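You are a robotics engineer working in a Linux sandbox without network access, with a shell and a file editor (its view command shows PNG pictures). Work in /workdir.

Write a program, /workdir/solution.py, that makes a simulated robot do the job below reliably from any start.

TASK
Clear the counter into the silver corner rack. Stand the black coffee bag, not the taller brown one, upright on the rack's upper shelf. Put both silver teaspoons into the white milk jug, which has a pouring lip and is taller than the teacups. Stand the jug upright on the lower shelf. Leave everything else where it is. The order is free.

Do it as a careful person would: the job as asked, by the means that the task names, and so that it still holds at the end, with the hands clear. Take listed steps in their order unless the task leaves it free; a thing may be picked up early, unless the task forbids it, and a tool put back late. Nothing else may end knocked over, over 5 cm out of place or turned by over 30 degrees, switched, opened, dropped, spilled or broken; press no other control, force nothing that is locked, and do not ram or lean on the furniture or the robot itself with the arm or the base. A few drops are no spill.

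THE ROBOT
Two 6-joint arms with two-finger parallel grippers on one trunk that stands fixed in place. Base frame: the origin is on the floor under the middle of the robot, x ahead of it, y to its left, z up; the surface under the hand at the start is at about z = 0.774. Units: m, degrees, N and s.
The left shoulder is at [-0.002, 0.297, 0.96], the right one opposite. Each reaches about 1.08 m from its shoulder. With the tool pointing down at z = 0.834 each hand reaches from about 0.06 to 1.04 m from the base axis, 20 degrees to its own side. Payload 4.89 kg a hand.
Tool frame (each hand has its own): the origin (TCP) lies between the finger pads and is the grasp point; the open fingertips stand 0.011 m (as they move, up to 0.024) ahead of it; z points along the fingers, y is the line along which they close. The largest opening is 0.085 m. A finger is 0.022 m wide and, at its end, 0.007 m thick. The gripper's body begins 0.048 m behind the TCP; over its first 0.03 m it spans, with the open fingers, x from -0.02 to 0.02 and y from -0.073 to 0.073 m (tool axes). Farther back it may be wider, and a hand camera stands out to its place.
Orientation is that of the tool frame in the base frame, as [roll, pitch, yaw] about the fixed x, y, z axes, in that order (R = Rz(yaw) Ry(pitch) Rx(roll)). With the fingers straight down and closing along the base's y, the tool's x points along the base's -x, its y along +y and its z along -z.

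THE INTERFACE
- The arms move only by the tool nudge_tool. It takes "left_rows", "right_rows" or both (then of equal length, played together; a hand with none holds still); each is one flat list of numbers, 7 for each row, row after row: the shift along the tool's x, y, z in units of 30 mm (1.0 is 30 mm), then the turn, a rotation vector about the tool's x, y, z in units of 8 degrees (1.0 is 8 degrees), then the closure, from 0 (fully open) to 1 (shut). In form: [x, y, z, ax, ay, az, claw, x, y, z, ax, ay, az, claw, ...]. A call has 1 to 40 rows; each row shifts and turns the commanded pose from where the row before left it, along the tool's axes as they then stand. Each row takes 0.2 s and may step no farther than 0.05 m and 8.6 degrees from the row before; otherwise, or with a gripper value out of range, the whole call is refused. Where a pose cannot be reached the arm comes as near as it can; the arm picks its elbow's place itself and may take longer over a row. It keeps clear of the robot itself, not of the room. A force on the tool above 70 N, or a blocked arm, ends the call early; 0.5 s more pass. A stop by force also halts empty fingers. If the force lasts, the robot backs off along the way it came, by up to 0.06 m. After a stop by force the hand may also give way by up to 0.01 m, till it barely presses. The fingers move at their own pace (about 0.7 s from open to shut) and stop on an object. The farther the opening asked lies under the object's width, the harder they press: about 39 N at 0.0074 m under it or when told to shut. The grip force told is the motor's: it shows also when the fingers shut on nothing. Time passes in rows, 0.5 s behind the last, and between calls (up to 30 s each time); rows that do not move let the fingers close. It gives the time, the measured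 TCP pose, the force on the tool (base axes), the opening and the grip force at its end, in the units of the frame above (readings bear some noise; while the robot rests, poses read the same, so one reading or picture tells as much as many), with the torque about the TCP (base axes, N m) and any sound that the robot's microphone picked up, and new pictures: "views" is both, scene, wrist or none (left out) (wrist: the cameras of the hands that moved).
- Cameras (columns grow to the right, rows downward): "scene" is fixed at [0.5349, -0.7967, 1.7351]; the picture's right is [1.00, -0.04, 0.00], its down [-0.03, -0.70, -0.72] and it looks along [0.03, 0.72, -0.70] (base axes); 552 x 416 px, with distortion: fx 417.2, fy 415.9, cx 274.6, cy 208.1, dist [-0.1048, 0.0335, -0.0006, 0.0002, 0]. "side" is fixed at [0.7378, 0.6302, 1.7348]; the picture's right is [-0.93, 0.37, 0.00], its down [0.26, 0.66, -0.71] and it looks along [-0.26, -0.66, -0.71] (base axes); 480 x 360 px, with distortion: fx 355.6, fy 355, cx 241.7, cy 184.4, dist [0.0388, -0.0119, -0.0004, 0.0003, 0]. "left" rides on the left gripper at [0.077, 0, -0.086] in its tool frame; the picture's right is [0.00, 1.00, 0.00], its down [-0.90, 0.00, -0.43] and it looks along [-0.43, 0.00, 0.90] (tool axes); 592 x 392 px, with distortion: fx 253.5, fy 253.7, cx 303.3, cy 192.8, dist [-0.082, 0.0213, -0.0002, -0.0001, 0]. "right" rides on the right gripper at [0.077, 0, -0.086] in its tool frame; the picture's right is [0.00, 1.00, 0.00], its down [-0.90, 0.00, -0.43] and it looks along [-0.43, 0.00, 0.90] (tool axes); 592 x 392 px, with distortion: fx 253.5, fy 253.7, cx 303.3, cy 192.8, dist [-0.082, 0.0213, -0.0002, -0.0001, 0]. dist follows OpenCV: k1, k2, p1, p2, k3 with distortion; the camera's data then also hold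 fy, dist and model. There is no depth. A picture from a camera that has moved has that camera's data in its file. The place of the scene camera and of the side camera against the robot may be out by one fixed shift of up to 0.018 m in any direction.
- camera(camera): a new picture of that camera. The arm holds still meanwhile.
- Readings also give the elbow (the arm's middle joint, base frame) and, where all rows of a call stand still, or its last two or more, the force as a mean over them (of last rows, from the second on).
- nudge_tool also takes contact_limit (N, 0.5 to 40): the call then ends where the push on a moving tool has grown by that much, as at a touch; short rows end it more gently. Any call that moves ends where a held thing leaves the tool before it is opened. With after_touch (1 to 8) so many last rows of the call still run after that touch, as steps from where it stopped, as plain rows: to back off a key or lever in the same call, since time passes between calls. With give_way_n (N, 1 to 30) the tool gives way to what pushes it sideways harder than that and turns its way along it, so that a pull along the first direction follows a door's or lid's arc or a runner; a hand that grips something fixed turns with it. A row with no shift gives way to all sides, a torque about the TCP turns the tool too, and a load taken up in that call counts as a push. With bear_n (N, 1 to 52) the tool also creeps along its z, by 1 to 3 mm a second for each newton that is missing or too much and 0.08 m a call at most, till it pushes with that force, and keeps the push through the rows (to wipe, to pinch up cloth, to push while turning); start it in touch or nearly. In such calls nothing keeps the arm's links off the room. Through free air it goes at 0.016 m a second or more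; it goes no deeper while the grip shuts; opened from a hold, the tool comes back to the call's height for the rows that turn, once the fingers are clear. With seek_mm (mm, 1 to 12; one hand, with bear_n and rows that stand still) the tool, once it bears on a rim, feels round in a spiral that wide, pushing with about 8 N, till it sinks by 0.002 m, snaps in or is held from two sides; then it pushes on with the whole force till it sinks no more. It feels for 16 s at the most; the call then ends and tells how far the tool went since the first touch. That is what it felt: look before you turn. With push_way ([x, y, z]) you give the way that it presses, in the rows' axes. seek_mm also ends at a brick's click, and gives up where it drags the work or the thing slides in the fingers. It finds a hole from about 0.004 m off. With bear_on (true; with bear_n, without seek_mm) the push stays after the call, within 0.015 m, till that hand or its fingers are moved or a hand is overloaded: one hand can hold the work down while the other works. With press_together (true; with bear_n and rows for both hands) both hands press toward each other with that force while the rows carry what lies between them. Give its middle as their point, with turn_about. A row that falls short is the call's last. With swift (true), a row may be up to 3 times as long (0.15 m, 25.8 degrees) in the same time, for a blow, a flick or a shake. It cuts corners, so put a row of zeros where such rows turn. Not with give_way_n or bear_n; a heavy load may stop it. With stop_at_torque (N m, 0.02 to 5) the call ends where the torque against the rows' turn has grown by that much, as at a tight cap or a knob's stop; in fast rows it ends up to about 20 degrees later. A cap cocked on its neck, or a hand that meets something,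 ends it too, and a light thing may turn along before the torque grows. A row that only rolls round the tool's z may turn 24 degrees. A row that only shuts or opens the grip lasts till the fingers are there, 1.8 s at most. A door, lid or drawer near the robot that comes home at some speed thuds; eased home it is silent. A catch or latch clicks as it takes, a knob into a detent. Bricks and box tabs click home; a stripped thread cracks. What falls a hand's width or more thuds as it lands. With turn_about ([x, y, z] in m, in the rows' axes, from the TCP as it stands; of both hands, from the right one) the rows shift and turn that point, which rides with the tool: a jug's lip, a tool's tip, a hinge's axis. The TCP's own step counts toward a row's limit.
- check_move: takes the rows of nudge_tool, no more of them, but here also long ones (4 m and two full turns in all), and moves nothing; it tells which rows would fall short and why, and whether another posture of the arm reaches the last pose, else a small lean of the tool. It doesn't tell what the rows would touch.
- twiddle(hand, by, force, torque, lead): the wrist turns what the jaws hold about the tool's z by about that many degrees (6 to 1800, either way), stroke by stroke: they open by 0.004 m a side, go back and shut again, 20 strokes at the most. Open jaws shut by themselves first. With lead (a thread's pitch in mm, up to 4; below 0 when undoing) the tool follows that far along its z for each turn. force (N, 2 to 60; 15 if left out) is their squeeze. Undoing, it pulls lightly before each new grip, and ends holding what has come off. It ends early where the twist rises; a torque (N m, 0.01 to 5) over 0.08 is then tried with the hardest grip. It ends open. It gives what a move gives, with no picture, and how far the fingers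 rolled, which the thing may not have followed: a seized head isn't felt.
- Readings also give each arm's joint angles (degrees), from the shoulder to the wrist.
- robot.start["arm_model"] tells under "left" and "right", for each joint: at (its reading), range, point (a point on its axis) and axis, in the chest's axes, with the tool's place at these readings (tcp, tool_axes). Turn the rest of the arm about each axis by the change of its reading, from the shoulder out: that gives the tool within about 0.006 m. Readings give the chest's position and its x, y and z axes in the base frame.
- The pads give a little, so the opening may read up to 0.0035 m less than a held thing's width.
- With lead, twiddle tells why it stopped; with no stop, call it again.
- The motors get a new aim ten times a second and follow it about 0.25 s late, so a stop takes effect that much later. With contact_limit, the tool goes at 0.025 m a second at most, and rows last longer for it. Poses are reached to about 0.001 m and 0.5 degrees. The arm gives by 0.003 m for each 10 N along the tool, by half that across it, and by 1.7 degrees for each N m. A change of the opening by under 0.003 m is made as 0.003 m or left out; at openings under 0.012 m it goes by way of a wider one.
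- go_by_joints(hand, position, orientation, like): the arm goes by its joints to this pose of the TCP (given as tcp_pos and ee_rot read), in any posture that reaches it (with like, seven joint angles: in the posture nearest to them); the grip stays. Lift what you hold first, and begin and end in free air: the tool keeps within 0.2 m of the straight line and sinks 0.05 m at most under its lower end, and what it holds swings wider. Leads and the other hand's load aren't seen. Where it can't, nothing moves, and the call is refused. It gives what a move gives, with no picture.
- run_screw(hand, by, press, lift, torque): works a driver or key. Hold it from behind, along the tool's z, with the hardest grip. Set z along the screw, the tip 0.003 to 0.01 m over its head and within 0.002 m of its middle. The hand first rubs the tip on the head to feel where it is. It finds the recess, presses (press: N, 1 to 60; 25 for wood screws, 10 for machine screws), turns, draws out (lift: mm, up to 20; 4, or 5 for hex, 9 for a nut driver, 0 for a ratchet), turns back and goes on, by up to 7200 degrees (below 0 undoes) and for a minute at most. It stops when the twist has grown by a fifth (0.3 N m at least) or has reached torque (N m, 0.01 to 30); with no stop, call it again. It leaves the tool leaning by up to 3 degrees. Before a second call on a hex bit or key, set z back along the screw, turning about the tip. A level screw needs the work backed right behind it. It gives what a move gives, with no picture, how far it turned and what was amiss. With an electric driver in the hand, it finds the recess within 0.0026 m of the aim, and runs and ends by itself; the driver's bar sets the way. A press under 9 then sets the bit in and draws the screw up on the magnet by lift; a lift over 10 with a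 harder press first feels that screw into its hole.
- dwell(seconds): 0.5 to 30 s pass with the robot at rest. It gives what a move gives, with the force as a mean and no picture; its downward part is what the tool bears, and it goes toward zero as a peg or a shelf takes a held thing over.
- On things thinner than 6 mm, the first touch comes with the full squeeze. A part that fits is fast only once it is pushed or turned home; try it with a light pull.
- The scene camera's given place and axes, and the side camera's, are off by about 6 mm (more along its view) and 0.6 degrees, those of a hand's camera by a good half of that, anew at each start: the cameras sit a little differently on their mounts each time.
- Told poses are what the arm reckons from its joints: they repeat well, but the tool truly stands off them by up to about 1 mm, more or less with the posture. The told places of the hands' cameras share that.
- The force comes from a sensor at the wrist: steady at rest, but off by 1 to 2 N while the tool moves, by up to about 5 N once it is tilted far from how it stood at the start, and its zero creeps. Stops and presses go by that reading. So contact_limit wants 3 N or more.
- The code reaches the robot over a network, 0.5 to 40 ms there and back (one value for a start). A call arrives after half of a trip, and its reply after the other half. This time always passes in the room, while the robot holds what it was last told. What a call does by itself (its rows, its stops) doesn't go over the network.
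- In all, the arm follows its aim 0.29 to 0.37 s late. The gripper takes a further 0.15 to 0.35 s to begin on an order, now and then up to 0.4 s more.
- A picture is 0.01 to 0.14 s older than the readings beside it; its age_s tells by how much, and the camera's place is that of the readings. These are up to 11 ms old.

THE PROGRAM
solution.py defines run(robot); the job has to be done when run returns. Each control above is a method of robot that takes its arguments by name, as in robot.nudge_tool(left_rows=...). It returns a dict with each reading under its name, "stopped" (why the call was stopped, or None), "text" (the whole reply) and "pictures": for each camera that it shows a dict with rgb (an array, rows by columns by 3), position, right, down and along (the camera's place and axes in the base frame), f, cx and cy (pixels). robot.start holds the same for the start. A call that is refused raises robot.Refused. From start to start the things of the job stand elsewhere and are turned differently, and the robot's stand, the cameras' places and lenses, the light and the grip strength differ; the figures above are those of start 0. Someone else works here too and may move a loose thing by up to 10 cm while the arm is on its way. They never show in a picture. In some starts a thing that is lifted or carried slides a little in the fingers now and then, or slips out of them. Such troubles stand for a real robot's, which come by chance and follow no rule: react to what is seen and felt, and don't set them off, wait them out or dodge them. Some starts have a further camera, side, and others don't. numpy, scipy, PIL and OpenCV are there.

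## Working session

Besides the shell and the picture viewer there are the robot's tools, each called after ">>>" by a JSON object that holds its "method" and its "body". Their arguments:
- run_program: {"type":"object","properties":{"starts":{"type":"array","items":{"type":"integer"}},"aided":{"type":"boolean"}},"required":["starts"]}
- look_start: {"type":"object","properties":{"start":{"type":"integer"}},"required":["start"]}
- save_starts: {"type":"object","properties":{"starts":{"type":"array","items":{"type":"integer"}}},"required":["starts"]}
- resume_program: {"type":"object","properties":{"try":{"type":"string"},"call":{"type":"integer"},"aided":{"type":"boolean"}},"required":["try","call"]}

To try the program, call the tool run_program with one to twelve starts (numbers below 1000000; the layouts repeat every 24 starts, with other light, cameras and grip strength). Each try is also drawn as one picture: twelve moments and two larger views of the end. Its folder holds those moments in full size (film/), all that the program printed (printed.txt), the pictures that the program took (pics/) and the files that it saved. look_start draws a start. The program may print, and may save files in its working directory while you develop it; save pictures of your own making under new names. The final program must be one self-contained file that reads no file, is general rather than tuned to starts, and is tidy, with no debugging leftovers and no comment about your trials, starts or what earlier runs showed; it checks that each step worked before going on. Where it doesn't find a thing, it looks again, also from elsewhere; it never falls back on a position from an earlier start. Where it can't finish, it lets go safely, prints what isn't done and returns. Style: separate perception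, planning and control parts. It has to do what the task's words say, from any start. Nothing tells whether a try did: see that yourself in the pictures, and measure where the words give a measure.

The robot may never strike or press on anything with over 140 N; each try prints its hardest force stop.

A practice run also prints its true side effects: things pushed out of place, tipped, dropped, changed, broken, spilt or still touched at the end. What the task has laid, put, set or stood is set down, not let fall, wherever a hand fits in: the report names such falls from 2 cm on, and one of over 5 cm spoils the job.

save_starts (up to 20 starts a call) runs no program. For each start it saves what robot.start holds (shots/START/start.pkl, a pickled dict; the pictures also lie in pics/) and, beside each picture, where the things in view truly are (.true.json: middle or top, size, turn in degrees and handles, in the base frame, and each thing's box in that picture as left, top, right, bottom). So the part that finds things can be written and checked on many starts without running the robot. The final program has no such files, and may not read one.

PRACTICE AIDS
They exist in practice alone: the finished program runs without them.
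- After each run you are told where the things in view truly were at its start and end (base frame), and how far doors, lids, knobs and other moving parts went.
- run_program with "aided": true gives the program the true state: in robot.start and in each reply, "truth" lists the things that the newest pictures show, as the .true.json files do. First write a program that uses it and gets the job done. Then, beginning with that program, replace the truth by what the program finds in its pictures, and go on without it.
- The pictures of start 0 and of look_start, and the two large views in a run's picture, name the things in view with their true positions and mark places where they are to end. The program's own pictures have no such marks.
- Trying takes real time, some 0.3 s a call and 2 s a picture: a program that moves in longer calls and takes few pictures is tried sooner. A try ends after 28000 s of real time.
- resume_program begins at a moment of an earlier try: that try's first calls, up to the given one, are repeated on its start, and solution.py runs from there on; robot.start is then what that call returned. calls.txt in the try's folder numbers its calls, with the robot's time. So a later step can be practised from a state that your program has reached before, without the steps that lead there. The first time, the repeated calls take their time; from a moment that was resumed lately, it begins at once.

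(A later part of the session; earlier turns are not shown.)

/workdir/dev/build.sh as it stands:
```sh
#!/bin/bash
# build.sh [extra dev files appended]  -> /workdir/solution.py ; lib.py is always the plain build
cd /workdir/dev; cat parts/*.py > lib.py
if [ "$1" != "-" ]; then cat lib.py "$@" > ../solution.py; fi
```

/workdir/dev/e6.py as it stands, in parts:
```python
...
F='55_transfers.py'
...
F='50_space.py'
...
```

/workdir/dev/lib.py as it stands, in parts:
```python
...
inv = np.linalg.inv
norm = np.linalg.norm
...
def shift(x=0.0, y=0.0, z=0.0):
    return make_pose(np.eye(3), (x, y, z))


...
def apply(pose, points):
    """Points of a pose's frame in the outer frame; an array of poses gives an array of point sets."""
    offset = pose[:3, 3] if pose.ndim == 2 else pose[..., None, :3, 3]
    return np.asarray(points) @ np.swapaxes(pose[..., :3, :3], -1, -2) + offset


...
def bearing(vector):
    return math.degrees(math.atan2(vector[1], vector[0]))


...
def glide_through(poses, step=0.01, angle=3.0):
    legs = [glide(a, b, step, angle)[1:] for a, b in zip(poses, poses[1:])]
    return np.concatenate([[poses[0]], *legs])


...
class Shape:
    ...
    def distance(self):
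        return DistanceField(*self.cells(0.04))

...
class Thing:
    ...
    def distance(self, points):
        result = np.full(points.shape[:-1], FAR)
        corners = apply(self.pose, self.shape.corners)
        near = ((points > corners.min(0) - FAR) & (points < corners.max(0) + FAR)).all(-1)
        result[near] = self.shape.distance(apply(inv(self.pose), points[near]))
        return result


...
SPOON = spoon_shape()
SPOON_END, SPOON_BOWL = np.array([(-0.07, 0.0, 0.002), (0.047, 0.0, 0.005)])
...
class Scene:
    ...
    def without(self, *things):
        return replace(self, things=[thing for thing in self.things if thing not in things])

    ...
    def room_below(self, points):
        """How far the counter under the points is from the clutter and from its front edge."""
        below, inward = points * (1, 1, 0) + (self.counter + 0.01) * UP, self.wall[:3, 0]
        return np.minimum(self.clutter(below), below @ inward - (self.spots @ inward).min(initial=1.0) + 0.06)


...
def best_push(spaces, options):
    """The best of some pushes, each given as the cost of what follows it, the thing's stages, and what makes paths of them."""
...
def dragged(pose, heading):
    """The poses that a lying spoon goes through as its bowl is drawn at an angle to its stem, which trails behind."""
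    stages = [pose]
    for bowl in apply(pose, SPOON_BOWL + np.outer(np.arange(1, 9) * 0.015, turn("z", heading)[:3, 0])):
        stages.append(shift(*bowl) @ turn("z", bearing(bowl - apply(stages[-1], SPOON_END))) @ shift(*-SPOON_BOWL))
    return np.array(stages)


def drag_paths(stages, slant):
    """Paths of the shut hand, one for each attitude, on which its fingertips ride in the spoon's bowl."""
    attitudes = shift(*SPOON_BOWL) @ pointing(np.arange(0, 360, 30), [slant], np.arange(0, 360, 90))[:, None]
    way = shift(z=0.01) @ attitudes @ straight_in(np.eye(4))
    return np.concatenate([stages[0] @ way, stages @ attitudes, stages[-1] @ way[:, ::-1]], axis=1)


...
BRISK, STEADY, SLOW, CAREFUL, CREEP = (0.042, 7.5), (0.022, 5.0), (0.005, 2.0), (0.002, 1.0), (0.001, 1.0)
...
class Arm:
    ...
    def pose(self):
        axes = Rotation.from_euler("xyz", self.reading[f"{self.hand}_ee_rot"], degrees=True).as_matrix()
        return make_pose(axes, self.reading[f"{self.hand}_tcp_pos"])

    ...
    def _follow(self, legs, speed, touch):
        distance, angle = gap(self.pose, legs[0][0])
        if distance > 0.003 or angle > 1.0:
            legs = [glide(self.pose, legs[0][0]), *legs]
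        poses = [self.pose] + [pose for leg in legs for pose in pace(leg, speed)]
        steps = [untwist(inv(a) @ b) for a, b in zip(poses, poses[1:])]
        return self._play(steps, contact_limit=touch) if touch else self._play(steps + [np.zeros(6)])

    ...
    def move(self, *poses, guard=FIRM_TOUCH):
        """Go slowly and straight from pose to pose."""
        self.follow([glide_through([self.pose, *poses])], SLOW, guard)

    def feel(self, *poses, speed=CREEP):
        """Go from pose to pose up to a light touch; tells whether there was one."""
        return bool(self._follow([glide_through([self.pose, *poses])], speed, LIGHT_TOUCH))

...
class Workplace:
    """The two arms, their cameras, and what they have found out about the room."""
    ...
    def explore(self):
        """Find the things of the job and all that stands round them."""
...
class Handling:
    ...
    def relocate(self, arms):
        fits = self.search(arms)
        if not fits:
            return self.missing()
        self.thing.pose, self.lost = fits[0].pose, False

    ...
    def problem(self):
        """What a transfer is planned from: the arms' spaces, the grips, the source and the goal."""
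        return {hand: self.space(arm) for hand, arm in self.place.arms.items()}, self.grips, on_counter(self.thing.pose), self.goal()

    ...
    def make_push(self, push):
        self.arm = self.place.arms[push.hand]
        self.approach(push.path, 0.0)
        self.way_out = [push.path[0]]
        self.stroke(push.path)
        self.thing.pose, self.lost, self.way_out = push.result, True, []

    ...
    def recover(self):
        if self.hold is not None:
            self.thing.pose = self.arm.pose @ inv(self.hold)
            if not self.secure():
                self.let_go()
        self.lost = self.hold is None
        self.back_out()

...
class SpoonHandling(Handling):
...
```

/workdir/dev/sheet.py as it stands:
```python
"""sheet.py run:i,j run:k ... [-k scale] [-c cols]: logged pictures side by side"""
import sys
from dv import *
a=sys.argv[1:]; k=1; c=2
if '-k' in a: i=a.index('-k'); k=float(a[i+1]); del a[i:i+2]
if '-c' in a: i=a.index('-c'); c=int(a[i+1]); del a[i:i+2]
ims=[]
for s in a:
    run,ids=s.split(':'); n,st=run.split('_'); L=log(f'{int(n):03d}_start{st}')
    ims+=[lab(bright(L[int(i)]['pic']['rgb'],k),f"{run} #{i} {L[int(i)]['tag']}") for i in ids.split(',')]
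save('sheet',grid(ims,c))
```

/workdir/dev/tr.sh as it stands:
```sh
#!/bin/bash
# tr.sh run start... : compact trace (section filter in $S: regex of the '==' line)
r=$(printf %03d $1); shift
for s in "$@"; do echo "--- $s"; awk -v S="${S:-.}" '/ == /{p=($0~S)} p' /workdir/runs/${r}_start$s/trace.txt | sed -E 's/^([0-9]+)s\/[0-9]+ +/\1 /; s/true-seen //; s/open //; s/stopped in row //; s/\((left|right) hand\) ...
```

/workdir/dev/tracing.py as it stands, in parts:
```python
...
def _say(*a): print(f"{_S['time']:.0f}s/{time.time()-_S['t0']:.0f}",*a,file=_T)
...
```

```bash
cd /workdir/dev; export OMP_NUM_THREADS=1; S=jug W=140 ./tr.sh 52 269 | head -26; W=140 ./tr.sh 52 265 287 | grep " drag "; sed -n '/^def jug_grips/,/^def spoon_grips/p' parts/55_transfers.py; cd ../runs; for f in 02[78]_*/printed.txt 03[59]_*/printed.txt 04[016789]_*/printed.txt 052_*/printed.txt; do n=$(grep -c "^milk jug" $f); [ $n -gt 0 ] && echo "$(dirname $f): $(grep '^milk jug' $f | sed -E 's/milk jug: //; s/stopped in row [0-9]+ \(\w+ hand\): //' | cut -c1-24 | uniq | tr '\n' '|') $(grep -c 'Done: the jug' $f)"; done
```

```text
--- 269
615 == milk jug
631 #87 find_jugs ['0.53/3.0 [0.533 -0.036 0.78 ] -158']
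640 #90 find_spoons []
682 #100 find_spoons ['0.62/1.1 [1.048 -0.554 0.78 ] 134']
703 #103 find_spoons []
703 plan left 7.6 [0.75 0.43 -0.5 ]
703 delivery (([0.86 , -0.123, 0.793]), -35, 2)
727 #104 jug 0.57/1.0 moved 7 [-7 -3 -1] yaw 2
729 #105 jug 0.64/1.0 moved 3 [-4 -0 -1] yaw 3
731 #106 jug 0.58/1.0 moved 1 [-3 -0 -2] yaw 1
734 #107 jug 0.54/0.7 moved 1 [-3 -0 -2] yaw 2
735 delivery (([0.86 , -0.123, 0.793]), -35, 2)
755 stop 13 the held thing left the tool [3.1, 0.3, -0.1] 0.0372
755 TROUBLE 13 the held thing left the tool in 
775 #110 find_jugs []
775 #110 find_jugs ['0.57/3.0 [0.611 -0.102 0.811] 19']
775 plan right 2.8 [0.79 0 -0.62]
775 delivery (([0.665, 0.05 , 0.78 ]), 0, 3)
792 #111 jug 0.28/1.0 moved 2 [-16 -19 -2] yaw -129 tilt 81/76
794 #112 jug 0.65/1.0 moved 1 [-16 -19 -2] yaw -127 tilt 81/75
796 #113 jug 0.61/1.0 moved 3 [-17 -18 -1] yaw -134 tilt 81/80
798 #114 jug 0.54/1.0 moved 11 [-16 -18 -1] yaw 168 tilt 96/91
800 delivery (([0.665, 0.05 , 0.78 ]), 0, 4)
808 stop 7 touch [-2.5, -1.0, 27.6] 0.0204
808 TROUBLE 7 touchommanded in 
427 drag left 4.4 vs 9.2 (([0.527, 0.434]), 74, array([0.472, 0.461]), 113, 0)
472 drag left 3.7 vs 8.6 (([0.524, 0.435]), 78, array([0.472, 0.478]), 113, 0)
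512 drag left 4.0 vs 7.0 (([0.524, 0.435]), 79, array([0.467, 0.457]), 119, 0)
559 drag left 3.3 vs 7.0 (([0.521, 0.435]), 80, array([0.487, 0.461]), 105, 0)
def jug_grips():
    """Grips on the body from the side, with the handle pointing away from the hand."""
    rows = []
    for yaw, pitch, roll, height in itertools.product(range(-60, 61, 15), (8, 22, 30, 38), (0, 180), (0.05, 0.064, 0.078)):
        pose = shift(z=height) @ turn("z", yaw) @ turn("y", 90 + pitch) @ turn("z", roll)
        room, at_need = hand_room(FULL_JUG, pose, MAX_OPENING), abs(yaw) > 45 or pitch < 22
        if room > 0.002:
            rows.append(plain_grip(pose @ shift(z=min(room - 0.008, 0.0)), (yaw / 50) ** 2 + 30 * abs(height - 0.064) + 6 * at_need))
    return Grips(*columns(rows), width=0.07, opening=MAX_OPENING)


def spoon_grips():
027_start1: there is no way to it| 1
035_start113: there is no way to its p|the force on the tool ch|there is no way to its p|the force on the tool ch| 1
046_start176: it has slid in the finge|there is no way to its p| 1
048_start248: the held thing left the |it has slid in the finge|there is no way to its p| 1
052_start269: the held thing left the |the force on the tool ch|neither hand can get at | 0
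```

```bash
cd /workdir/dev; export OMP_NUM_THREADS=1; W=140 ./tr.sh 52 265 | grep -A4 " drag " | head -12; S=jug W=140 ./tr.sh 52 269 | sed -n 27,32p; python sheet.py 52_269:108,111,113,114,115,116 -c 3 -k 0.9
```

```text
427 drag left 4.4 vs 9.2 (([0.527, 0.434]), 74, array([0.472, 0.461]), 113, 0)
438 #51 spoon 0.77/1.0 moved 1 [-1 -0 0] yaw -3 tilt 13/0
445 stop 10 touch [0.5, -0.6, 0.1] 0.0
472 #54 find_spoons ['0.88/2.8 [0.524 0.435 0.779] 78']
472 drag left 3.7 vs 8.6 (([0.524, 0.435]), 78, array([0.472, 0.478]), 113, 0)
482 #55 spoon 0.83/1.0 moved 0 [-0 -0 0] yaw -1 tilt 13/0
489 stop 10 touch [0.6, -0.1, -0.1] 0.0
512 #58 find_spoons ['0.88/2.9 [0.524 0.435 0.779] 79']
512 drag left 4.0 vs 7.0 (([0.524, 0.435]), 79, array([0.467, 0.457]), 119, 0)
527 #59 spoon 0.78/1.0 moved 0 [-1 -0 0] yaw -2 tilt 13/0
534 stop 10 touch [0.2, 0.1, 0.6] 0.0
559 #62 find_spoons ['0.89/2.9 [0.521 0.435 0.779] 80']
831 #117 find_jugs []
831 #117 find_jugs ['0.65/3.0 [0.613 -0.087 0.821] -132']
831 plan None inf 
831 TROUBLE neither hand can get at it in 
852 #120 find_jugs []
852 #120 find_jugs ['0.63/3.0 [0.613 -0.087 0.821] -132']
```

View /workdir/view/sheet.png

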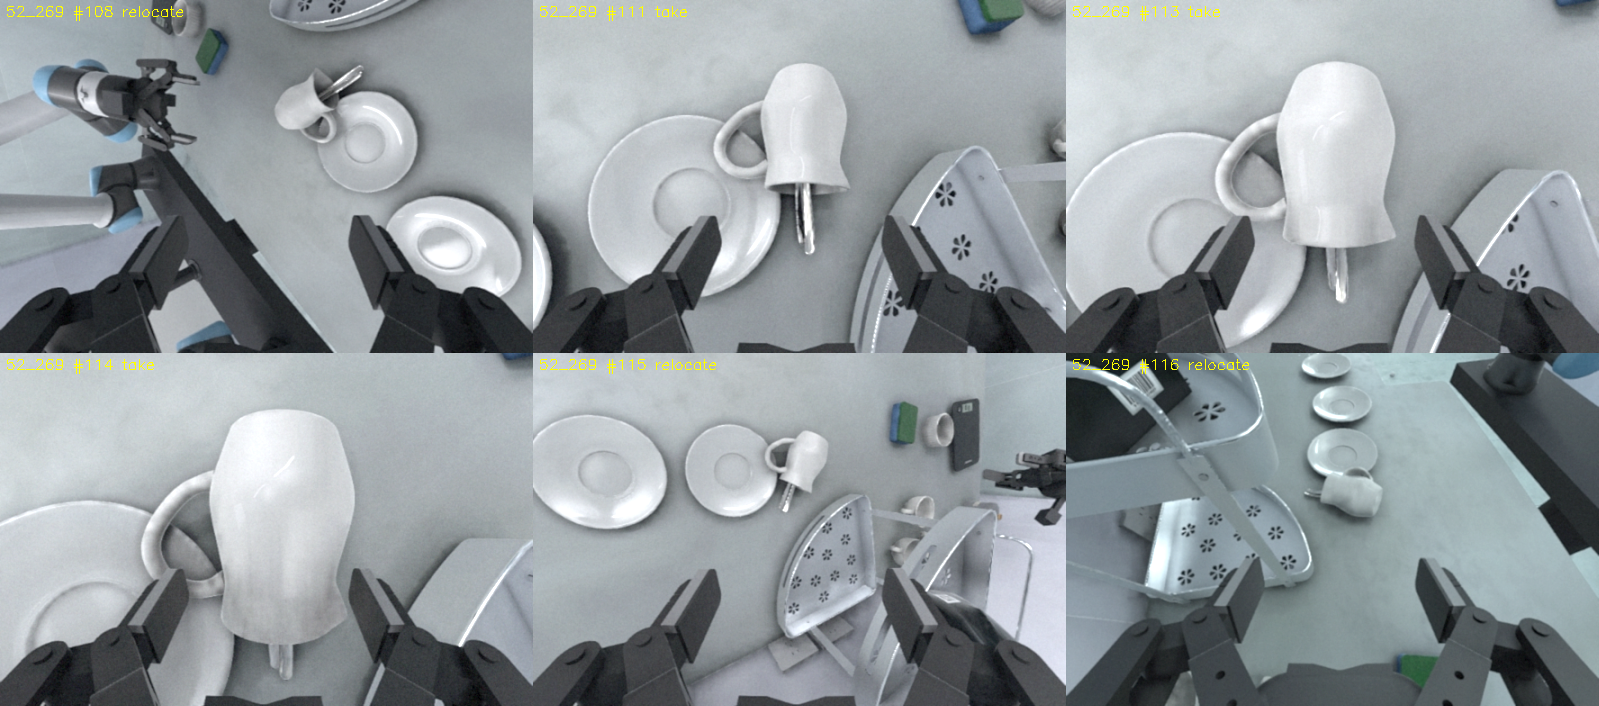

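```bash
cd /workdir/dev; export OMP_NUM_THREADS=1; cat > x12.py <<'E'

# dev: drag heading/depth bench
def run(robot):
    place = Workplace(robot); place.explore(); rng=np.random.default_rng(int(place.scene.counter*1e5))
    spoon=max(place.found.spoons,key=lambda s:place.scene.without(s).distance(apply(s.pose,SPOON.skin)).mean()); home=spoon.pose[:3,3]
    h=SpoonHandling(place,spoon); _S['h']=h; _S['what']='teaspoon'; _say('== bench')
    for cycle in range(14):
        try:
            depth=rng.choice([.0012,.003,.005]); spaces=h.problem()[0]; scene=spaces['right'].scene; options=[]; roll=rng.integers(2); want=rng.choice([60,90,90,120,165])
            for heading in (0,60,-60,90,-90,120,-120,165,-165):
                st=dragged(spoon.pose,heading)[:5]; P=apply(st,SPOON.skin)
                if scene.distance(P).min()>.015 and scene.room_below(P).min()>-.03: options.append((abs(abs(heading)-want)/5+20*norm(st[-1,:3,3]-home),st,lambda s:drag_paths(s,0)[roll:4:2]))
            push=best_push(spaces,options)
            if not push.hand: _say('R no way'); break
            def stroke(path):
                way_in, along, way_out = np.split(path, (4, -4)); arm=h.arm
                arm.move(*way_in); arm.feel(shift(z=-0.006) @ along[0]); dz=arm.pose[2, 3] - along[0, 2, 3]; F=[]
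                for part in (along[:1],along[1:]):
                    arm._follow([glide_through([arm.pose,*shift(z=dz-depth)@part])],SLOW,30); F.append(arm.reading[arm.hand+'_ft_force'][2])
                _S['F']=(round(dz*1e3,1),F); arm.move(*way_out,guard=30)
            h.stroke=stroke
            a=spoon.pose; h.make_push(push); h.relocate([h.arm]); d=inv(push.result)@spoon.pose
            _say('R depth',depth,'heading',abs(round(bearing(apply(inv(a)@push.result,SPOON_BOWL)-SPOON_BOWL))),'roll',roll,'off',round(norm(apply(d,SPOON_BOWL)-SPOON_BOWL)*1e3),'yaw',round(bearing(d[:3,0])),'dz',float(_S['F'][0]),_S['F'][1])
        except Trouble as t:
            _say('R trouble',t); h.recover(); h.relocate(h.free_arms)
E
./build.sh x12.py tracing.py
```

```text
(no output)
```

>>> {"method": "run_program", "body": {"starts": [265,275,272], "aided": true}}

```text
start 265: the program ran to its end; ended at 110 s after 43 calls; force stops 0; side effects: none; picture: runs/053_start265/film.png
truly, at the start (base frame, m): coffee bag middle [0.941, -0.308, 0.895], turned -92.0 degrees; corner rack upper shelf top [0.86, -0.013, 1.042], turned -92.0 degrees; teaspoon middle [0.357, 0.114, 0.786], turned -117.0 degrees; milk jug middle [0.589, 0.114, 0.829], turned -49.0 degrees; teaspoon middle [0.475, 0.428, 0.786], turned 65.0 degrees; corner rack lower shelf top [0.86, -0.013, 0.792], turned -92.0 degrees
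truly, at the end (base frame, m): coffee bag middle [0.941, -0.308, 0.895], turned -92.0 degrees; corner rack upper shelf top [0.86, -0.013, 1.042], turned -92.0 degrees; teaspoon middle [0.303, 0.037, 0.786], turned -117.0 degrees; milk jug middle [0.589, 0.114, 0.829], turned -49.0 degrees; teaspoon middle [0.475, 0.428, 0.786], turned 65.0 degrees; corner rack lower shelf top [0.86, -0.013, 0.792], turned -92.0 degrees; saucer middle [0.611, -0.166, 0.789], turned -92.0 degrees; corner rack middle [0.837, -0.035, 0.955], turned -92.0 degrees; sponge middle [0.573, 0.283, 0.795]; saucer middle [0.562, -0.353, 0.789], turned -52.0 degrees; teacup middle [0.808, 0.28, 0.81], turned -107.0 degrees

start 275: the program ran to its end; ended at 714 s after 263 calls; force stops 0; side effects: none; picture: runs/053_start275/film.png
truly, at the start (base frame, m): coffee bag middle [0.936, -0.311, 0.885], turned 54.0 degrees; corner rack upper shelf top [0.889, -0.056, 1.032], turned -92.0 degrees; teaspoon middle [0.366, -0.136, 0.776], turned -170.0 degrees; milk jug middle [0.631, 0.041, 0.819], turned -21.0 degrees; teaspoon middle [0.466, 0.332, 0.776], turned 149.0 degrees; corner rack lower shelf top [0.889, -0.056, 0.782], turned -92.0 degrees
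truly, at the end (base frame, m): coffee bag middle [0.936, -0.311, 0.885], turned 54.0 degrees; corner rack upper shelf top [0.889, -0.056, 1.032], turned -92.0 degrees; teaspoon middle [0.518, -0.105, 0.776], turned -169.0 degrees; milk jug middle [0.631, 0.041, 0.819], turned -21.0 degrees; teaspoon middle [0.466, 0.332, 0.776], turned 149.0 degrees; corner rack lower shelf top [0.889, -0.056, 0.782], turned -92.0 degrees; sponge middle [0.602, 0.24, 0.785]; corner rack middle [0.866, -0.077, 0.945], turned -92.0 degrees; saucer middle [0.641, -0.209, 0.779], turned -92.0 degrees; teacup middle [0.837, 0.237, 0.8], turned -107.0 degrees; ramekin middle [0.636, 0.379, 0.792], turned -92.0 degrees

start 272: the program ran to its end; ended at 673 s after 254 calls; force stops 0; side effects: none; picture: runs/053_start272/film.png
truly, at the start (base frame, m): coffee bag middle [1.014, -0.28, 0.888], turned 140.0 degrees; corner rack upper shelf top [0.949, -0.033, 1.036], turned -84.0 degrees; teaspoon middle [0.434, -0.216, 0.779], turned -9.0 degrees; milk jug middle [0.645, 0.027, 0.822], turned 81.0 degrees; teaspoon middle [0.392, 0.414, 0.779], turned 8.0 degrees; corner rack lower shelf top [0.949, -0.033, 0.786], turned -84.0 degrees
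truly, at the end (base frame, m): coffee bag middle [1.014, -0.28, 0.888], turned 140.0 degrees; corner rack upper shelf top [0.949, -0.033, 1.036], turned -84.0 degrees; teaspoon middle [0.434, -0.216, 0.779], turned -9.0 degrees; milk jug middle [0.645, 0.027, 0.822], turned 81.0 degrees; teaspoon middle [0.412, 0.409, 0.779], turned 40.0 degrees; corner rack lower shelf top [0.949, -0.033, 0.786], turned -84.0 degrees; ramekin middle [0.637, 0.362, 0.795], turned -84.0 degrees; sponge middle [0.623, 0.22, 0.788]; kitchen scale tare button middle [0.567, 0.48, 0.791], slid to -0.0 (shut 0.0, open 0.002); kitchen scale middle [0.642, 0.549, 0.781], turned -80.0 degrees; teacup middle [0.856, 0.25, 0.803], turned -99.0 degrees; teacup middle [0.968, 0.328, 0.803], turned -139.0 degrees; sugar bowl lid middle [0.951, 0.482, 0.848], turned -84.0 degrees; teacup middle [0.966, 0.207, 0.803], turned -114.0 degrees
truly, parts that move: kitchen scale tare button slides from 0 (shut) to 2 (open) mm: -0 at the start, -0 to -0 on the way, -0 at the end
```

```bash
cd /workdir/runs; cat 053_*/trace.txt | grep " R " | cut -d' ' -f3- | sort -k2,2n -k4,4n -k6,6n
```

```text
no way
depth 0.0012 heading 90 roll 0 off 1 yaw 2 dz -0.7 [1.8, 3.8]
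depth 0.0012 heading 90 roll 0 off 2 yaw 0 dz -0.5 [3.5, 6.2]
depth 0.0012 heading 90 roll 1 off 2 yaw 0 dz 1.6 [3.1, 6.4]
depth 0.0012 heading 90 roll 1 off 3 yaw 0 dz 1.4 [1.4, 5.1]
depth 0.0012 heading 90 roll 1 off 30 yaw 21 dz -6.5 [3.7, 8.7]
depth 0.0012 heading 120 roll 0 off 1 yaw 2 dz 1.3 [2.8, 5.2]
depth 0.0012 heading 165 roll 0 off 3 yaw 1 dz 1.6 [2.9, 3.1]
depth 0.003 heading 60 roll 0 off 1 yaw -5 dz 0.8 [7.1, 10.6]
depth 0.003 heading 60 roll 0 off 4 yaw 1 dz 1.5 [5.8, 8.8]
depth 0.003 heading 90 roll 0 off 1 yaw 0 dz -0.5 [8.9, 15.3]
depth 0.003 heading 90 roll 1 off 19 yaw 13 dz 3.8 [5.3, 0.3]
depth 0.003 heading 90 roll 1 off 2 yaw -1 dz 2.7 [5.1, 10.0]
depth 0.003 heading 120 roll 0 off 3 yaw 0 dz -1.1 [4.7, 10.2]
depth 0.003 heading 120 roll 1 off 7 yaw 4 dz 2.9 [5.6, 8.1]
depth 0.003 heading 165 roll 1 off 4 yaw -2 dz 3.5 [5.7, 9.7]
depth 0.005 heading 60 roll 0 off 3 yaw 2 dz -0.5 [13.5, 27.7]
depth 0.005 heading 90 roll 0 off 1 yaw -4 dz -0.6 [13.9, 27.0]
depth 0.005 heading 90 roll 0 off 1 yaw -4 dz 1.4 [10.2, 18.5]
depth 0.005 heading 90 roll 0 off 119 yaw -28 dz -5.8 [15.9, 26.8]
depth 0.005 heading 90 roll 0 off 3 yaw -4 dz 1.6 [13.0, 21.1]
depth 0.005 heading 90 roll 0 off 6 yaw 1 dz -0.7 [13.6, 26.3]
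depth 0.005 heading 90 roll 1 off 2 yaw -1 dz 1.3 [7.6, 12.5]
depth 0.005 heading 90 roll 1 off 4 yaw -1 dz 0.7 [11.6, 24.0]
depth 0.005 heading 90 roll 1 off 42 yaw 19 dz -5.0 [11.6, 20.7]
depth 0.005 heading 120 roll 0 off 3 yaw 6 dz 0.3 [12.6, 24.5]
depth 0.005 heading 120 roll 0 off 4 yaw -9 dz 0.8 [11.4, 20.1]
depth 0.005 heading 120 roll 0 off 5 yaw 2 dz -0.3 [13.7, 26.3]
depth 0.005 heading 165 roll 1 off 3 yaw 1 dz 1.9 [10.4, 17.7]
depth 0.005 heading 165 roll 1 off 5 yaw -2 dz 2.9 [9.3, 17.8]
```

```bash
cd /workdir; ls dev/parts; cat dev/build.sh; grep -n "def stroke" -A45 dev/parts/80_job.py; grep -n "def make_push" -A45 dev/parts/80_job.py; grep -n "def choose_grip" -A45 dev/parts/80_job.py
```

```text
10_geometry.py
20_shapes.py
25_robot.py
30_pictures.py
32_cameras.py
34_things.py
36_room.py
50_space.py
55_transfers.py
70_control.py
80_job.py
#!/bin/bash
# build.sh [extra dev files appended]  -> /workdir/solution.py ; lib.py is always the plain build
cd /workdir/dev; cat parts/*.py > lib.py
if [ "$1" != "-" ]; then cat lib.py "$@" > ../solution.py; fi
350:    def stroke(self, path):
351-        self.arm.move(*path)
352-
353-    def take(self):
354-        arm, grip, thing = self.arm, self.grip, self.thing
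355-        seen = self.approach(thing.pose @ grip.entries[0], grip.opening)
356-        for entry in grip.entries[0, 1:]:
357-            if not self.WATCHED:
358-                thing.pose = corrected(thing.pose, seen, (arm.pose @ HAND_CAMERA)[:3, 3])
359-            self.way_out.append(arm.pose)
360-            arm.move(shift(z=self.HOVER) @ thing.pose @ entry, guard=self.GUARD)
361-            seen = self.confirm()
362-        self.shut()
363-        self.hold = grip.poses[0]
364-        if not self.secure():
365-            raise Trouble("the fingers missed it")
366-        self.way_out = [shift(z=self.RISE) @ thing.pose @ self.hold, shift(z=0.003) @ arm.pose]
367-
368-    def shut(self):
369-        self.arm.set_opening(0.0)
370-
371-    def back_out(self):
372-        poses, self.way_out = self.way_out[::-1], []
373-        if poses:
374-            self.arm.move(*poses)
375-
376-    def put(self):
377-        arm = self.arm
378-        spot, legs = self.choose_place(self.way_out[0] if self.way_out else arm.pose)
379-        pose, way = spot.poses[0], spot.ways[0]
380-        path = [arm.pose, *np.concatenate(legs)[::6], *pose @ self.grip.exits[0], *(shift(*step) @ pose @ self.hold for step in way)]
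381-        self.post_watcher(self.sight(pose, shift(*way[-1]) @ pose), path)
382-        self.back_out()
383-        self.check_hold()
384-        arm.follow(legs, STEADY)
385-        self.check_hold()
386-        self.look_ahead()
387-        self.way_out = [arm.pose]
388-        self.tried.append(pose)
389-        self.set_down(pose, way)
390-        self.thing.pose = self.tried.pop()
391-        self.let_go()
392-        self.inspect()
393-
394-    def look_ahead(self):
395-        self.measure_hold()
--
638:    def stroke(self, path):
639-        """The fingertips feel for the bowl, and bear on it lightly all the way."""
640-        way_in, along, way_out = np.split(path, (4, -4))
641-        self.arm.move(*way_in, guard=self.GUARD)
642-        if not self.arm.feel(shift(z=-0.006) @ along[0]):
643-            raise Trouble("the fingers did not feel its bowl")
644-        self.arm.move(*shift(z=self.arm.pose[2, 3] - along[0, 2, 3] - 0.0012) @ along)
645-        self.arm.move(*way_out)
646-
647-    def adopt(self, transfer):
648-        if transfer.hand is None and self.jug.distance(apply(self.thing.pose, SPOON.skin)).min() < 0.05:
649-            JugClearing(self.place, self.jug).run()
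650-            self.lost = True
651-            return False
652-        return super().adopt(transfer)
653-
654-    def space(self, arm):
655-        """The fingers go down to just over the jug's rim."""
656-        return super().space(arm).replacing(self.jug, Thing(RIMLESS_JUG, self.jug.pose), *self.fellows)
657-
658-    def sight(self, *poses):
659-        if self.stopovers is not None:
660-            return super().sight(*poses)
661-        return Sight(apply(self.jug.pose, np.outer((0.02, 0.09, 0.15), UP)), *self.LOOK, subjects=(self.thing, self.jug))
662-
663-    def shut(self):
664-        """The fingertips feel for the counter, so that they get under the stem's edges."""
665-        self.arm.feel(shift(z=-2 * self.HOVER) @ self.arm.pose)
666-        self.arm.move(shift(z=0.0005) @ self.arm.pose)
667-        super().shut()
668-        if self.snapped_over:
669-            self.arm.set_opening(self.grip.opening)
670-            raise Trouble("the fingers did not get it by its edges")
671-
672-    @property
673-    def snapped_over(self):
674-        """A stem that lies flat between the pads works its way out of them."""
675-        return self.arm.opening < 0.0045
676-
677-    def confirm_jug(self):
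678-        """Look whether the jug is still in its place, and find it if not."""
679-        jug = JugHandling(self.place, self.jug)
680-        try:
681-            jug.confirm(self.watcher, tolerance=0.006)
682-        except Trouble:
683-            self.back_out()
343:    def make_push(self, push):
344-        self.arm = self.place.arms[push.hand]
345-        self.approach(push.path, 0.0)
346-        self.way_out = [push.path[0]]
347-        self.stroke(push.path)
348-        self.thing.pose, self.lost, self.way_out = push.result, True, []
349-
350-    def stroke(self, path):
351-        self.arm.move(*path)
352-
353-    def take(self):
354-        arm, grip, thing = self.arm, self.grip, self.thing
355-        seen = self.approach(thing.pose @ grip.entries[0], grip.opening)
356-        for entry in grip.entries[0, 1:]:
357-            if not self.WATCHED:
358-                thing.pose = corrected(thing.pose, seen, (arm.pose @ HAND_CAMERA)[:3, 3])
359-            self.way_out.append(arm.pose)
360-            arm.move(shift(z=self.HOVER) @ thing.pose @ entry, guard=self.GUARD)
361-            seen = self.confirm()
362-        self.shut()
363-        self.hold = grip.poses[0]
364-        if not self.secure():
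365-            raise Trouble("the fingers missed it")
366-        self.way_out = [shift(z=self.RISE) @ thing.pose @ self.hold, shift(z=0.003) @ arm.pose]
367-
368-    def shut(self):
369-        self.arm.set_opening(0.0)
370-
371-    def back_out(self):
372-        poses, self.way_out = self.way_out[::-1], []
373-        if poses:
374-            self.arm.move(*poses)
375-
376-    def put(self):
377-        arm = self.arm
378-        spot, legs = self.choose_place(self.way_out[0] if self.way_out else arm.pose)
379-        pose, way = spot.poses[0], spot.ways[0]
380-        path = [arm.pose, *np.concatenate(legs)[::6], *pose @ self.grip.exits[0], *(shift(*step) @ pose @ self.hold for step in way)]
381-        self.post_watcher(self.sight(pose, shift(*way[-1]) @ pose), path)
382-        self.back_out()
383-        self.check_hold()
384-        arm.follow(legs, STEADY)
385-        self.check_hold()
386-        self.look_ahead()
387-        self.way_out = [arm.pose]
388-        self.tried.append(pose)
277:    def choose_grip(self):
278-        """Settle on a hand and a grip; tells whether the thing is ready to be taken."""
279-        problem = self.problem()
280-        transfer = plan_transfer(*problem)
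281-        if transfer.cost > 10:
282-            detour = plan_detour(*problem)
283-            transfer = detour if detour.cost + 4 < transfer.cost else transfer
284-        return self.adopt(transfer)
285-
286-    def adopt(self, transfer):
287-        """Take on a transfer; tells whether there is a way for it."""
288-        if transfer.hand is None:
289-            self.leeway += 0.007
290-            raise Trouble("neither hand can get at it")
291-        self.arm, self.choice, self.stopovers = self.place.arms[transfer.hand], transfer.grip, transfer.stopovers
292-        self.grips.costs[self.choice] += 0.5    # so that other grips get their turn if this one keeps failing
293-        return bool(self.delivery(shift(z=self.RISE) @ self.thing.pose @ self.grip.poses[0]))
294-
295-    def delivery(self, start):
296-        """The place to which the thing goes from a pose of the hand, and the legs of that carry; else None."""
297-        grip = self.grip
298-        places = self.goal() if self.stopovers is None else self.stopovers
299-        costs = leaving(self.space(self.arm), grip, places)[:, 0]
300-        costs += [5 * sum(gap(pose, tried)[1] < 25 for tried in self.tried) for pose in places.poses]
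301-        load = apply(inv(grip.poses[0]), self.bulk.few_points)
302-        level = self.LEVEL and tilt(start @ inv(grip.poses[0])) < ASKEW
303-        delivery = plan_delivery(Handling.space(self, self.arm), start, grip, places, costs, load, level)
304-        if delivery is None:
305-            self.grips.costs += [3 * (gap(pose, grip.poses[0])[1] < 20) for pose in self.grips.poses]
306-        return delivery
307-
308-    def choose_place(self, start):
309-        delivery = self.delivery(start)
310-        if delivery is None:
311-            self.divert()
312-            if self.thing.pose[2, 3] < self.place.scene.counter + 0.005:
313-                self.let_go()
314-            raise Trouble("there is no way to its place")
315-        return delivery
316-
317-    def divert(self):
318-        """Have the held thing put down on the counter instead."""
319-        self.stopovers = stopovers(self.others, self.thing.middle)
320-
321-    # --- acting
322-
--
482:    def choose_grip(self):
483-        """Where its sides are hard to get at, the bag is first turned on the counter."""
484-        problem = self.problem()
485-        transfer = plan_transfer(*problem)
486-        push = plan_push(*problem) if transfer.cost > 6 else None
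487-        if push and push.cost + 3 < transfer.cost:
488-            self.make_push(push)
489-            return False
490-        return self.adopt(transfer)
491-
492-    def shut(self):
493-        self.arm.set_opening(self.grip.width)
494-
495-    def secure(self):
496-        """The soft bag is squeezed no farther than it takes to hold it: a finger that sinks in catches on it."""
497-        arm = self.arm
498-        arm.rest()
499-        while arm.squeeze < 2.8 and arm.asked_opening > 0.016:
500-            arm.set_opening(arm.asked_opening - 0.005)
501-            arm.rest()
502-        return arm.squeeze > 1.0
503-
504-    def draw_back(self, poses):
505-        """The foil may cling to a finger. Then the hand stands the bag up again, and wipes down it to get free."""
506-        for drop in (0.0, 0.02, 0.025, 0.03, 0.035):
507-            path = shift(z=-drop) @ poses[:2] @ turn("y", -350 * drop * np.sign(poses[0, 2, 0]))
508-            if self.room(path).min() > 0:
509-                self.arm.move(path[0])
510-                before = self.views()
511-                self.arm.move(path[1])
512-                if all(stirred(*pair, self.thing) < 0.1 for pair in zip(before, self.views())):
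513-                    break
514-        super().draw_back(poses[1:])
515-
516-    def inspect(self):
517-        """One look does not place it well enough for a new grip."""
518-        super().inspect()
519-        self.lost = not self.arrived()
520-
521-
522-class JugHandling(ShelfHandling):
523-    SHAPE, SHELF = JUG, "lower"
524-    LOOK, LEAST_MATCH, WIDTHS, PLAY = (0.32, 55), 0.2, (0.05, 0.08), (0.003, 0.001, 0.003, 1.0, 4.0, 1.0)
525-
526-    def __init__(self, place, thing):
527-        super().__init__(place, thing)
--
552:    def choose_grip(self):
553-        """A jug that has fallen over is stood up on the counter. It goes on only when no spoon is left lying about."""
554-        self.fallen = tilt(self.thing.pose) > ASKEW
555-        if self.fallen:
556-            self.spill = apply(self.thing.pose, JUG.mouth).mean(0)
557-        elif self.spill is not None:
558-            self.refill()
559-            self.spill = None
560-            return False
561-        return super().choose_grip()
562-
563-    def refill(self):
564-        """Put back the spoons that lie about."""
565-        place, in_jug = self.place, self.place.found.in_jug
566-        for _ in range(3):
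567-            spoon = SpoonHandling(place, Thing(SPOON, shift(*self.spill)))
568-            fits = spoon.search(self.free_arms)
569-            if not fits:
570-                break
571-            handle = find_handle(place.look_round(self.free_arms, spoon.sight(), 2), self.thing.pose)
572-            in_jug[:] = [inv(self.thing.pose) @ handle.pose] if handle.match > 0.3 else []
573-            spoon.thing.pose, self.lost = fits[0].pose, True
574-            place.scene.things.append(spoon.thing)
575-            attempt("a stray teaspoon back in the jug", SpoonHandling, place, spoon.thing)
576-
577-
578-class JugClearing(JugHandling):
579-    """Puts the jug down elsewhere on the counter, out of the way."""
580-
581-    def __init__(self, place, thing):
582-        super().__init__(place, thing)
583-        self.origin, self.spill = Thing(thing.shape, thing.pose), None
584-
585-    def goal(self):
586-        return stopovers(replace(self.others, things=[*self.others.things, self.origin]), self.origin.middle)
587-
588-    def arrived(self):
589-        return gap(self.thing.pose, self.origin.pose)[0] > 0.05 and tilt(self.thing.pose) < ASKEW
590-
591-
592-class SpoonHandling(Handling):
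593-    SHAPE, LEVEL, HOVER, SURE_MATCH, SEARCHES = SPOON, False, 0.005, 0.72, ((1, 1), (3, 4))
594-    LOOK, LEAST_MATCH, WIDTHS, PLAY = (0.3, 55), 0.33, (0.0012, 0.011), (0.004, 0.001, 0.002, 2.0, 5.0, 1.5)
595-
596-    def __init__(self, place, thing):
597-        super().__init__(place, thing)
--
627:    def choose_grip(self):
628-        """A spoon that lies too close to something for a clean pinch is first drawn into the open."""
629-        spaces = self.problem()[0]
630-        cost = pinch_costs(spaces, self.grips, self.thing.pose)[0]
631-        drag = plan_drag(spaces, self.grips, self.thing.pose) if cost > 4.5 and self.drags < 4 else None
632-        if drag and drag.cost < cost:
633-            self.drags += 1
634-            self.make_push(drag)
635-            return False
636-        return super().choose_grip()
637-
638-    def stroke(self, path):
639-        """The fingertips feel for the bowl, and bear on it lightly all the way."""
640-        way_in, along, way_out = np.split(path, (4, -4))
641-        self.arm.move(*way_in, guard=self.GUARD)
642-        if not self.arm.feel(shift(z=-0.006) @ along[0]):
643-            raise Trouble("the fingers did not feel its bowl")
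644-        self.arm.move(*shift(z=self.arm.pose[2, 3] - along[0, 2, 3] - 0.0012) @ along)
645-        self.arm.move(*way_out)
646-
647-    def adopt(self, transfer):
648-        if transfer.hand is None and self.jug.distance(apply(self.thing.pose, SPOON.skin)).min() < 0.05:
649-            JugClearing(self.place, self.jug).run()
650-            self.lost = True
651-            return False
652-        return super().adopt(transfer)
653-
654-    def space(self, arm):
655-        """The fingers go down to just over the jug's rim."""
656-        return super().space(arm).replacing(self.jug, Thing(RIMLESS_JUG, self.jug.pose), *self.fellows)
657-
658-    def sight(self, *poses):
659-        if self.stopovers is not None:
660-            return super().sight(*poses)
661-        return Sight(apply(self.jug.pose, np.outer((0.02, 0.09, 0.15), UP)), *self.LOOK, subjects=(self.thing, self.jug))
662-
663-    def shut(self):
664-        """The fingertips feel for the counter, so that they get under the stem's edges."""
665-        self.arm.feel(shift(z=-2 * self.HOVER) @ self.arm.pose)
666-        self.arm.move(shift(z=0.0005) @ self.arm.pose)
667-        super().shut()
668-        if self.snapped_over:
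669-            self.arm.set_opening(self.grip.opening)
670-            raise Trouble("the fingers did not get it by its edges")
671-
672-    @property
```

```bash
cd /workdir; grep -n "def plan_drag" -B75 -A50 dev/parts/55_transfers.py; cat dev/x12.py
```

```text
265-def pushed_round(pose, wall, point, direction):
266-    """The poses that the standing bag goes through as a finger pushes a point of it in a direction (both in its frame)."""
267-    middle, mean_radius = np.array([0.0, 0.008, 0.0]), 0.037    # of the weight on its bottom
268-    lever = np.cross(point - middle, direction)[2]
269-    pivot = middle + mean_radius ** 2 / lever * np.cross(UP, direction)
270-    stages = pose @ shift(*pivot) @ turn("z", np.sign(lever) * np.arange(0, 71, 10)) @ shift(*-pivot)
271-    overlaps = apply(inv(wall) @ stages, BAG.corners)[..., 0].max(1) - 0.008
272-    stages[:, :3, 3] -= np.outer(np.maximum(overlaps - max(overlaps[0], 0.0), 0.0), wall[:3, 0])
273-    return stages
274-
275-
276-def push_paths(stages, point, direction):
277-    """Paths of the shut hand, one for each attitude, on which its fingertips alone push the bag through the stages."""
278-    attitudes = pointing(np.arange(0, 360, 10), (25, 40, 55, 66), np.arange(0, 360, 30))[:, None]
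279-    touching, beside = (np.array([shift(*apply(stage, point - off * direction)) for stage in stages]) for off in (0.007, 0.011))
280-    attitudes = attitudes[hand_room(BAG, inv(stages) @ touching @ attitudes, 0.0).min(1) > 0.003]
281-    way = attitudes @ straight_in(np.eye(4))
282-    return np.concatenate([beside[0] @ way, touching @ attitudes, beside[-1] @ way[:, ::-1]], axis=1)
283-
284-
285-def path_costs(space, paths, opening):
286-    costs = np.zeros(len(paths))
287-    for poses in np.moveaxis(paths, 1, 0):
288-        keep = np.isfinite(costs)
289-        joints = space.arm.inverse(poses[keep])
290-        costs[keep] = np.maximum(costs[keep], crowding(space.room(joints, opening)) + 2 * np.nan_to_num(space.arm.strain(joints)))
291-    return costs
292-
293-
294-def best_push(spaces, options):
295-    """The best of some pushes, each given as the cost of what follows it, the thing's stages, and what makes paths of them."""
296-    best = Push(np.inf)
297-    for (onward, stages, paths_of), (hand, space) in itertools.product(sorted(options, key=lambda option: option[0]), spaces.items()):
298-        if onward + 0.5 < best.cost:
299-            paths = paths_of(stages)
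300-            costs = onward + path_costs(space, paths, 0.0)
301-            if costs.min(initial=np.inf) < best.cost:
302-                best = Push(costs.min(), hand, paths[costs.argmin()], stages[-1])
303-    return best
304-
305-
306-def plan_push(spaces, grips, source, goal):
307-    """The push that turns the standing bag best for a grip; its cost includes that of the transfer after it."""
308-    scene, options = spaces["right"].scene, []
309-    for side, (x, y, heading) in itertools.product((1, -1), BAG_PUSHES):
310-        point, direction = np.array([(x, y, 0.035), turn("z", heading)[:3, 0]]) * (side, 1, 1)
311-        stages = pushed_round(source.poses[0], scene.wall, point, direction)
312-        room = replace(scene, wall=None).distance(apply(stages, BAG.skin)).min(1)
313-        room = np.minimum.accumulate(np.where(room < room[0], room, FAR))
314-        costs = crowding(2 * room) + onward_costs(spaces, grips, on_counter(stages), goal)
315-        paths_of = partial(push_paths, point=point, direction=direction)
316-        options += [(costs[last], stages[:last + 1], paths_of) for last in range(2, len(stages))]
317-    return best_push(spaces, options)
318-
319-
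320-def dragged(pose, heading):
321-    """The poses that a lying spoon goes through as its bowl is drawn at an angle to its stem, which trails behind."""
322-    stages = [pose]
323-    for bowl in apply(pose, SPOON_BOWL + np.outer(np.arange(1, 9) * 0.015, turn("z", heading)[:3, 0])):
324-        stages.append(shift(*bowl) @ turn("z", bearing(bowl - apply(stages[-1], SPOON_END))) @ shift(*-SPOON_BOWL))
325-    return np.array(stages)
326-
327-
328-def drag_paths(stages, slant):
329-    """Paths of the shut hand, one for each attitude, on which its fingertips ride in the spoon's bowl."""
330-    attitudes = shift(*SPOON_BOWL) @ pointing(np.arange(0, 360, 30), [slant], np.arange(0, 360, 90))[:, None]
331-    way = shift(z=0.01) @ attitudes @ straight_in(np.eye(4))
332-    return np.concatenate([stages[0] @ way, stages @ attitudes, stages[-1] @ way[:, ::-1]], axis=1)
333-
334-
335-def pinch_costs(spaces, grips, poses):
336-    """For each pose on the counter, the cost of the easiest grip."""
337-    return np.min([taking(space, grips, on_counter(poses)).min(1) for space in spaces.values()], axis=0)
338-
339-
340:def plan_drag(spaces, grips, pose):
341-    """The stroke that draws a lying spoon best into the open; its cost includes that of the grip after it."""
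342-    scene, options = spaces["right"].scene, []
343-    for heading in range(0, 360, 15):
344-        stages = dragged(pose, heading)
345-        points = apply(stages, SPOON.skin)
346-        room = np.minimum(scene.distance(points), scene.room_below(points)).min(1)
347-        stages = stages[np.logical_and.accumulate(room > min(room[0], 0.01) - 0.003)]
348-        costs = pinch_costs(spaces, grips, stages) + (wrap(heading) / 60) ** 2
349-        options += [(costs[last] + slant / 15, stages[:last + 1], partial(drag_paths, slant=slant))
350-                    for last, slant in itertools.product(range(2, len(stages), 2), (0, 15, 30))]
351-    return best_push(spaces, options)

# dev: drag heading/depth bench
def run(robot):
    place = Workplace(robot); place.explore(); rng=np.random.default_rng(int(place.scene.counter*1e5))
    spoon=max(place.found.spoons,key=lambda s:place.scene.without(s).distance(apply(s.pose,SPOON.skin)).mean()); home=spoon.pose[:3,3]
    h=SpoonHandling(place,spoon); _S['h']=h; _S['what']='teaspoon'; _say('== bench')
    for cycle in range(14):
        try:
            depth=rng.choice([.0012,.003,.005]); spaces=h.problem()[0]; scene=spaces['right'].scene; options=[]; roll=rng.integers(2); want=rng.choice([60,90,90,120,165])
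            for heading in (0,60,-60,90,-90,120,-120,165,-165):
                st=dragged(spoon.pose,heading)[:5]; P=apply(st,SPOON.skin)
                if scene.distance(P).min()>.015 and scene.room_below(P).min()>-.03: options.append((abs(abs(heading)-want)/5+20*norm(st[-1,:3,3]-home),st,lambda s:drag_paths(s,0)[roll:4:2]))
            push=best_push(spaces,options)
            if not push.hand: _say('R no way'); break
            def stroke(path):
                way_in, along, way_out = np.split(path, (4, -4)); arm=h.arm
                arm.move(*way_in); arm.feel(shift(z=-0.006) @ along[0]); dz=arm.pose[2, 3] - along[0, 2, 3]; F=[]
                for part in (along[:1],along[1:]):
                    arm._follow([glide_through([arm.pose,*shift(z=dz-depth)@part])],SLOW,30); F.append(arm.reading[arm.hand+'_ft_force'][2])
                _S['F']=(round(dz*1e3,1),F); arm.move(*way_out,guard=30)
            h.stroke=stroke
            a=spoon.pose; h.make_push(push); h.relocate([h.arm]); d=inv(push.result)@spoon.pose
            _say('R depth',depth,'heading',abs(round(bearing(apply(inv(a)@push.result,SPOON_BOWL)-SPOON_BOWL))),'roll',roll,'off',round(norm(apply(d,SPOON_BOWL)-SPOON_BOWL)*1e3),'yaw',round(bearing(d[:3,0])),'dz',float(_S['F'][0]),_S['F'][1])
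        except Trouble as t:
            _say('R trouble',t); h.recover(); h.relocate(h.free_arms)
```

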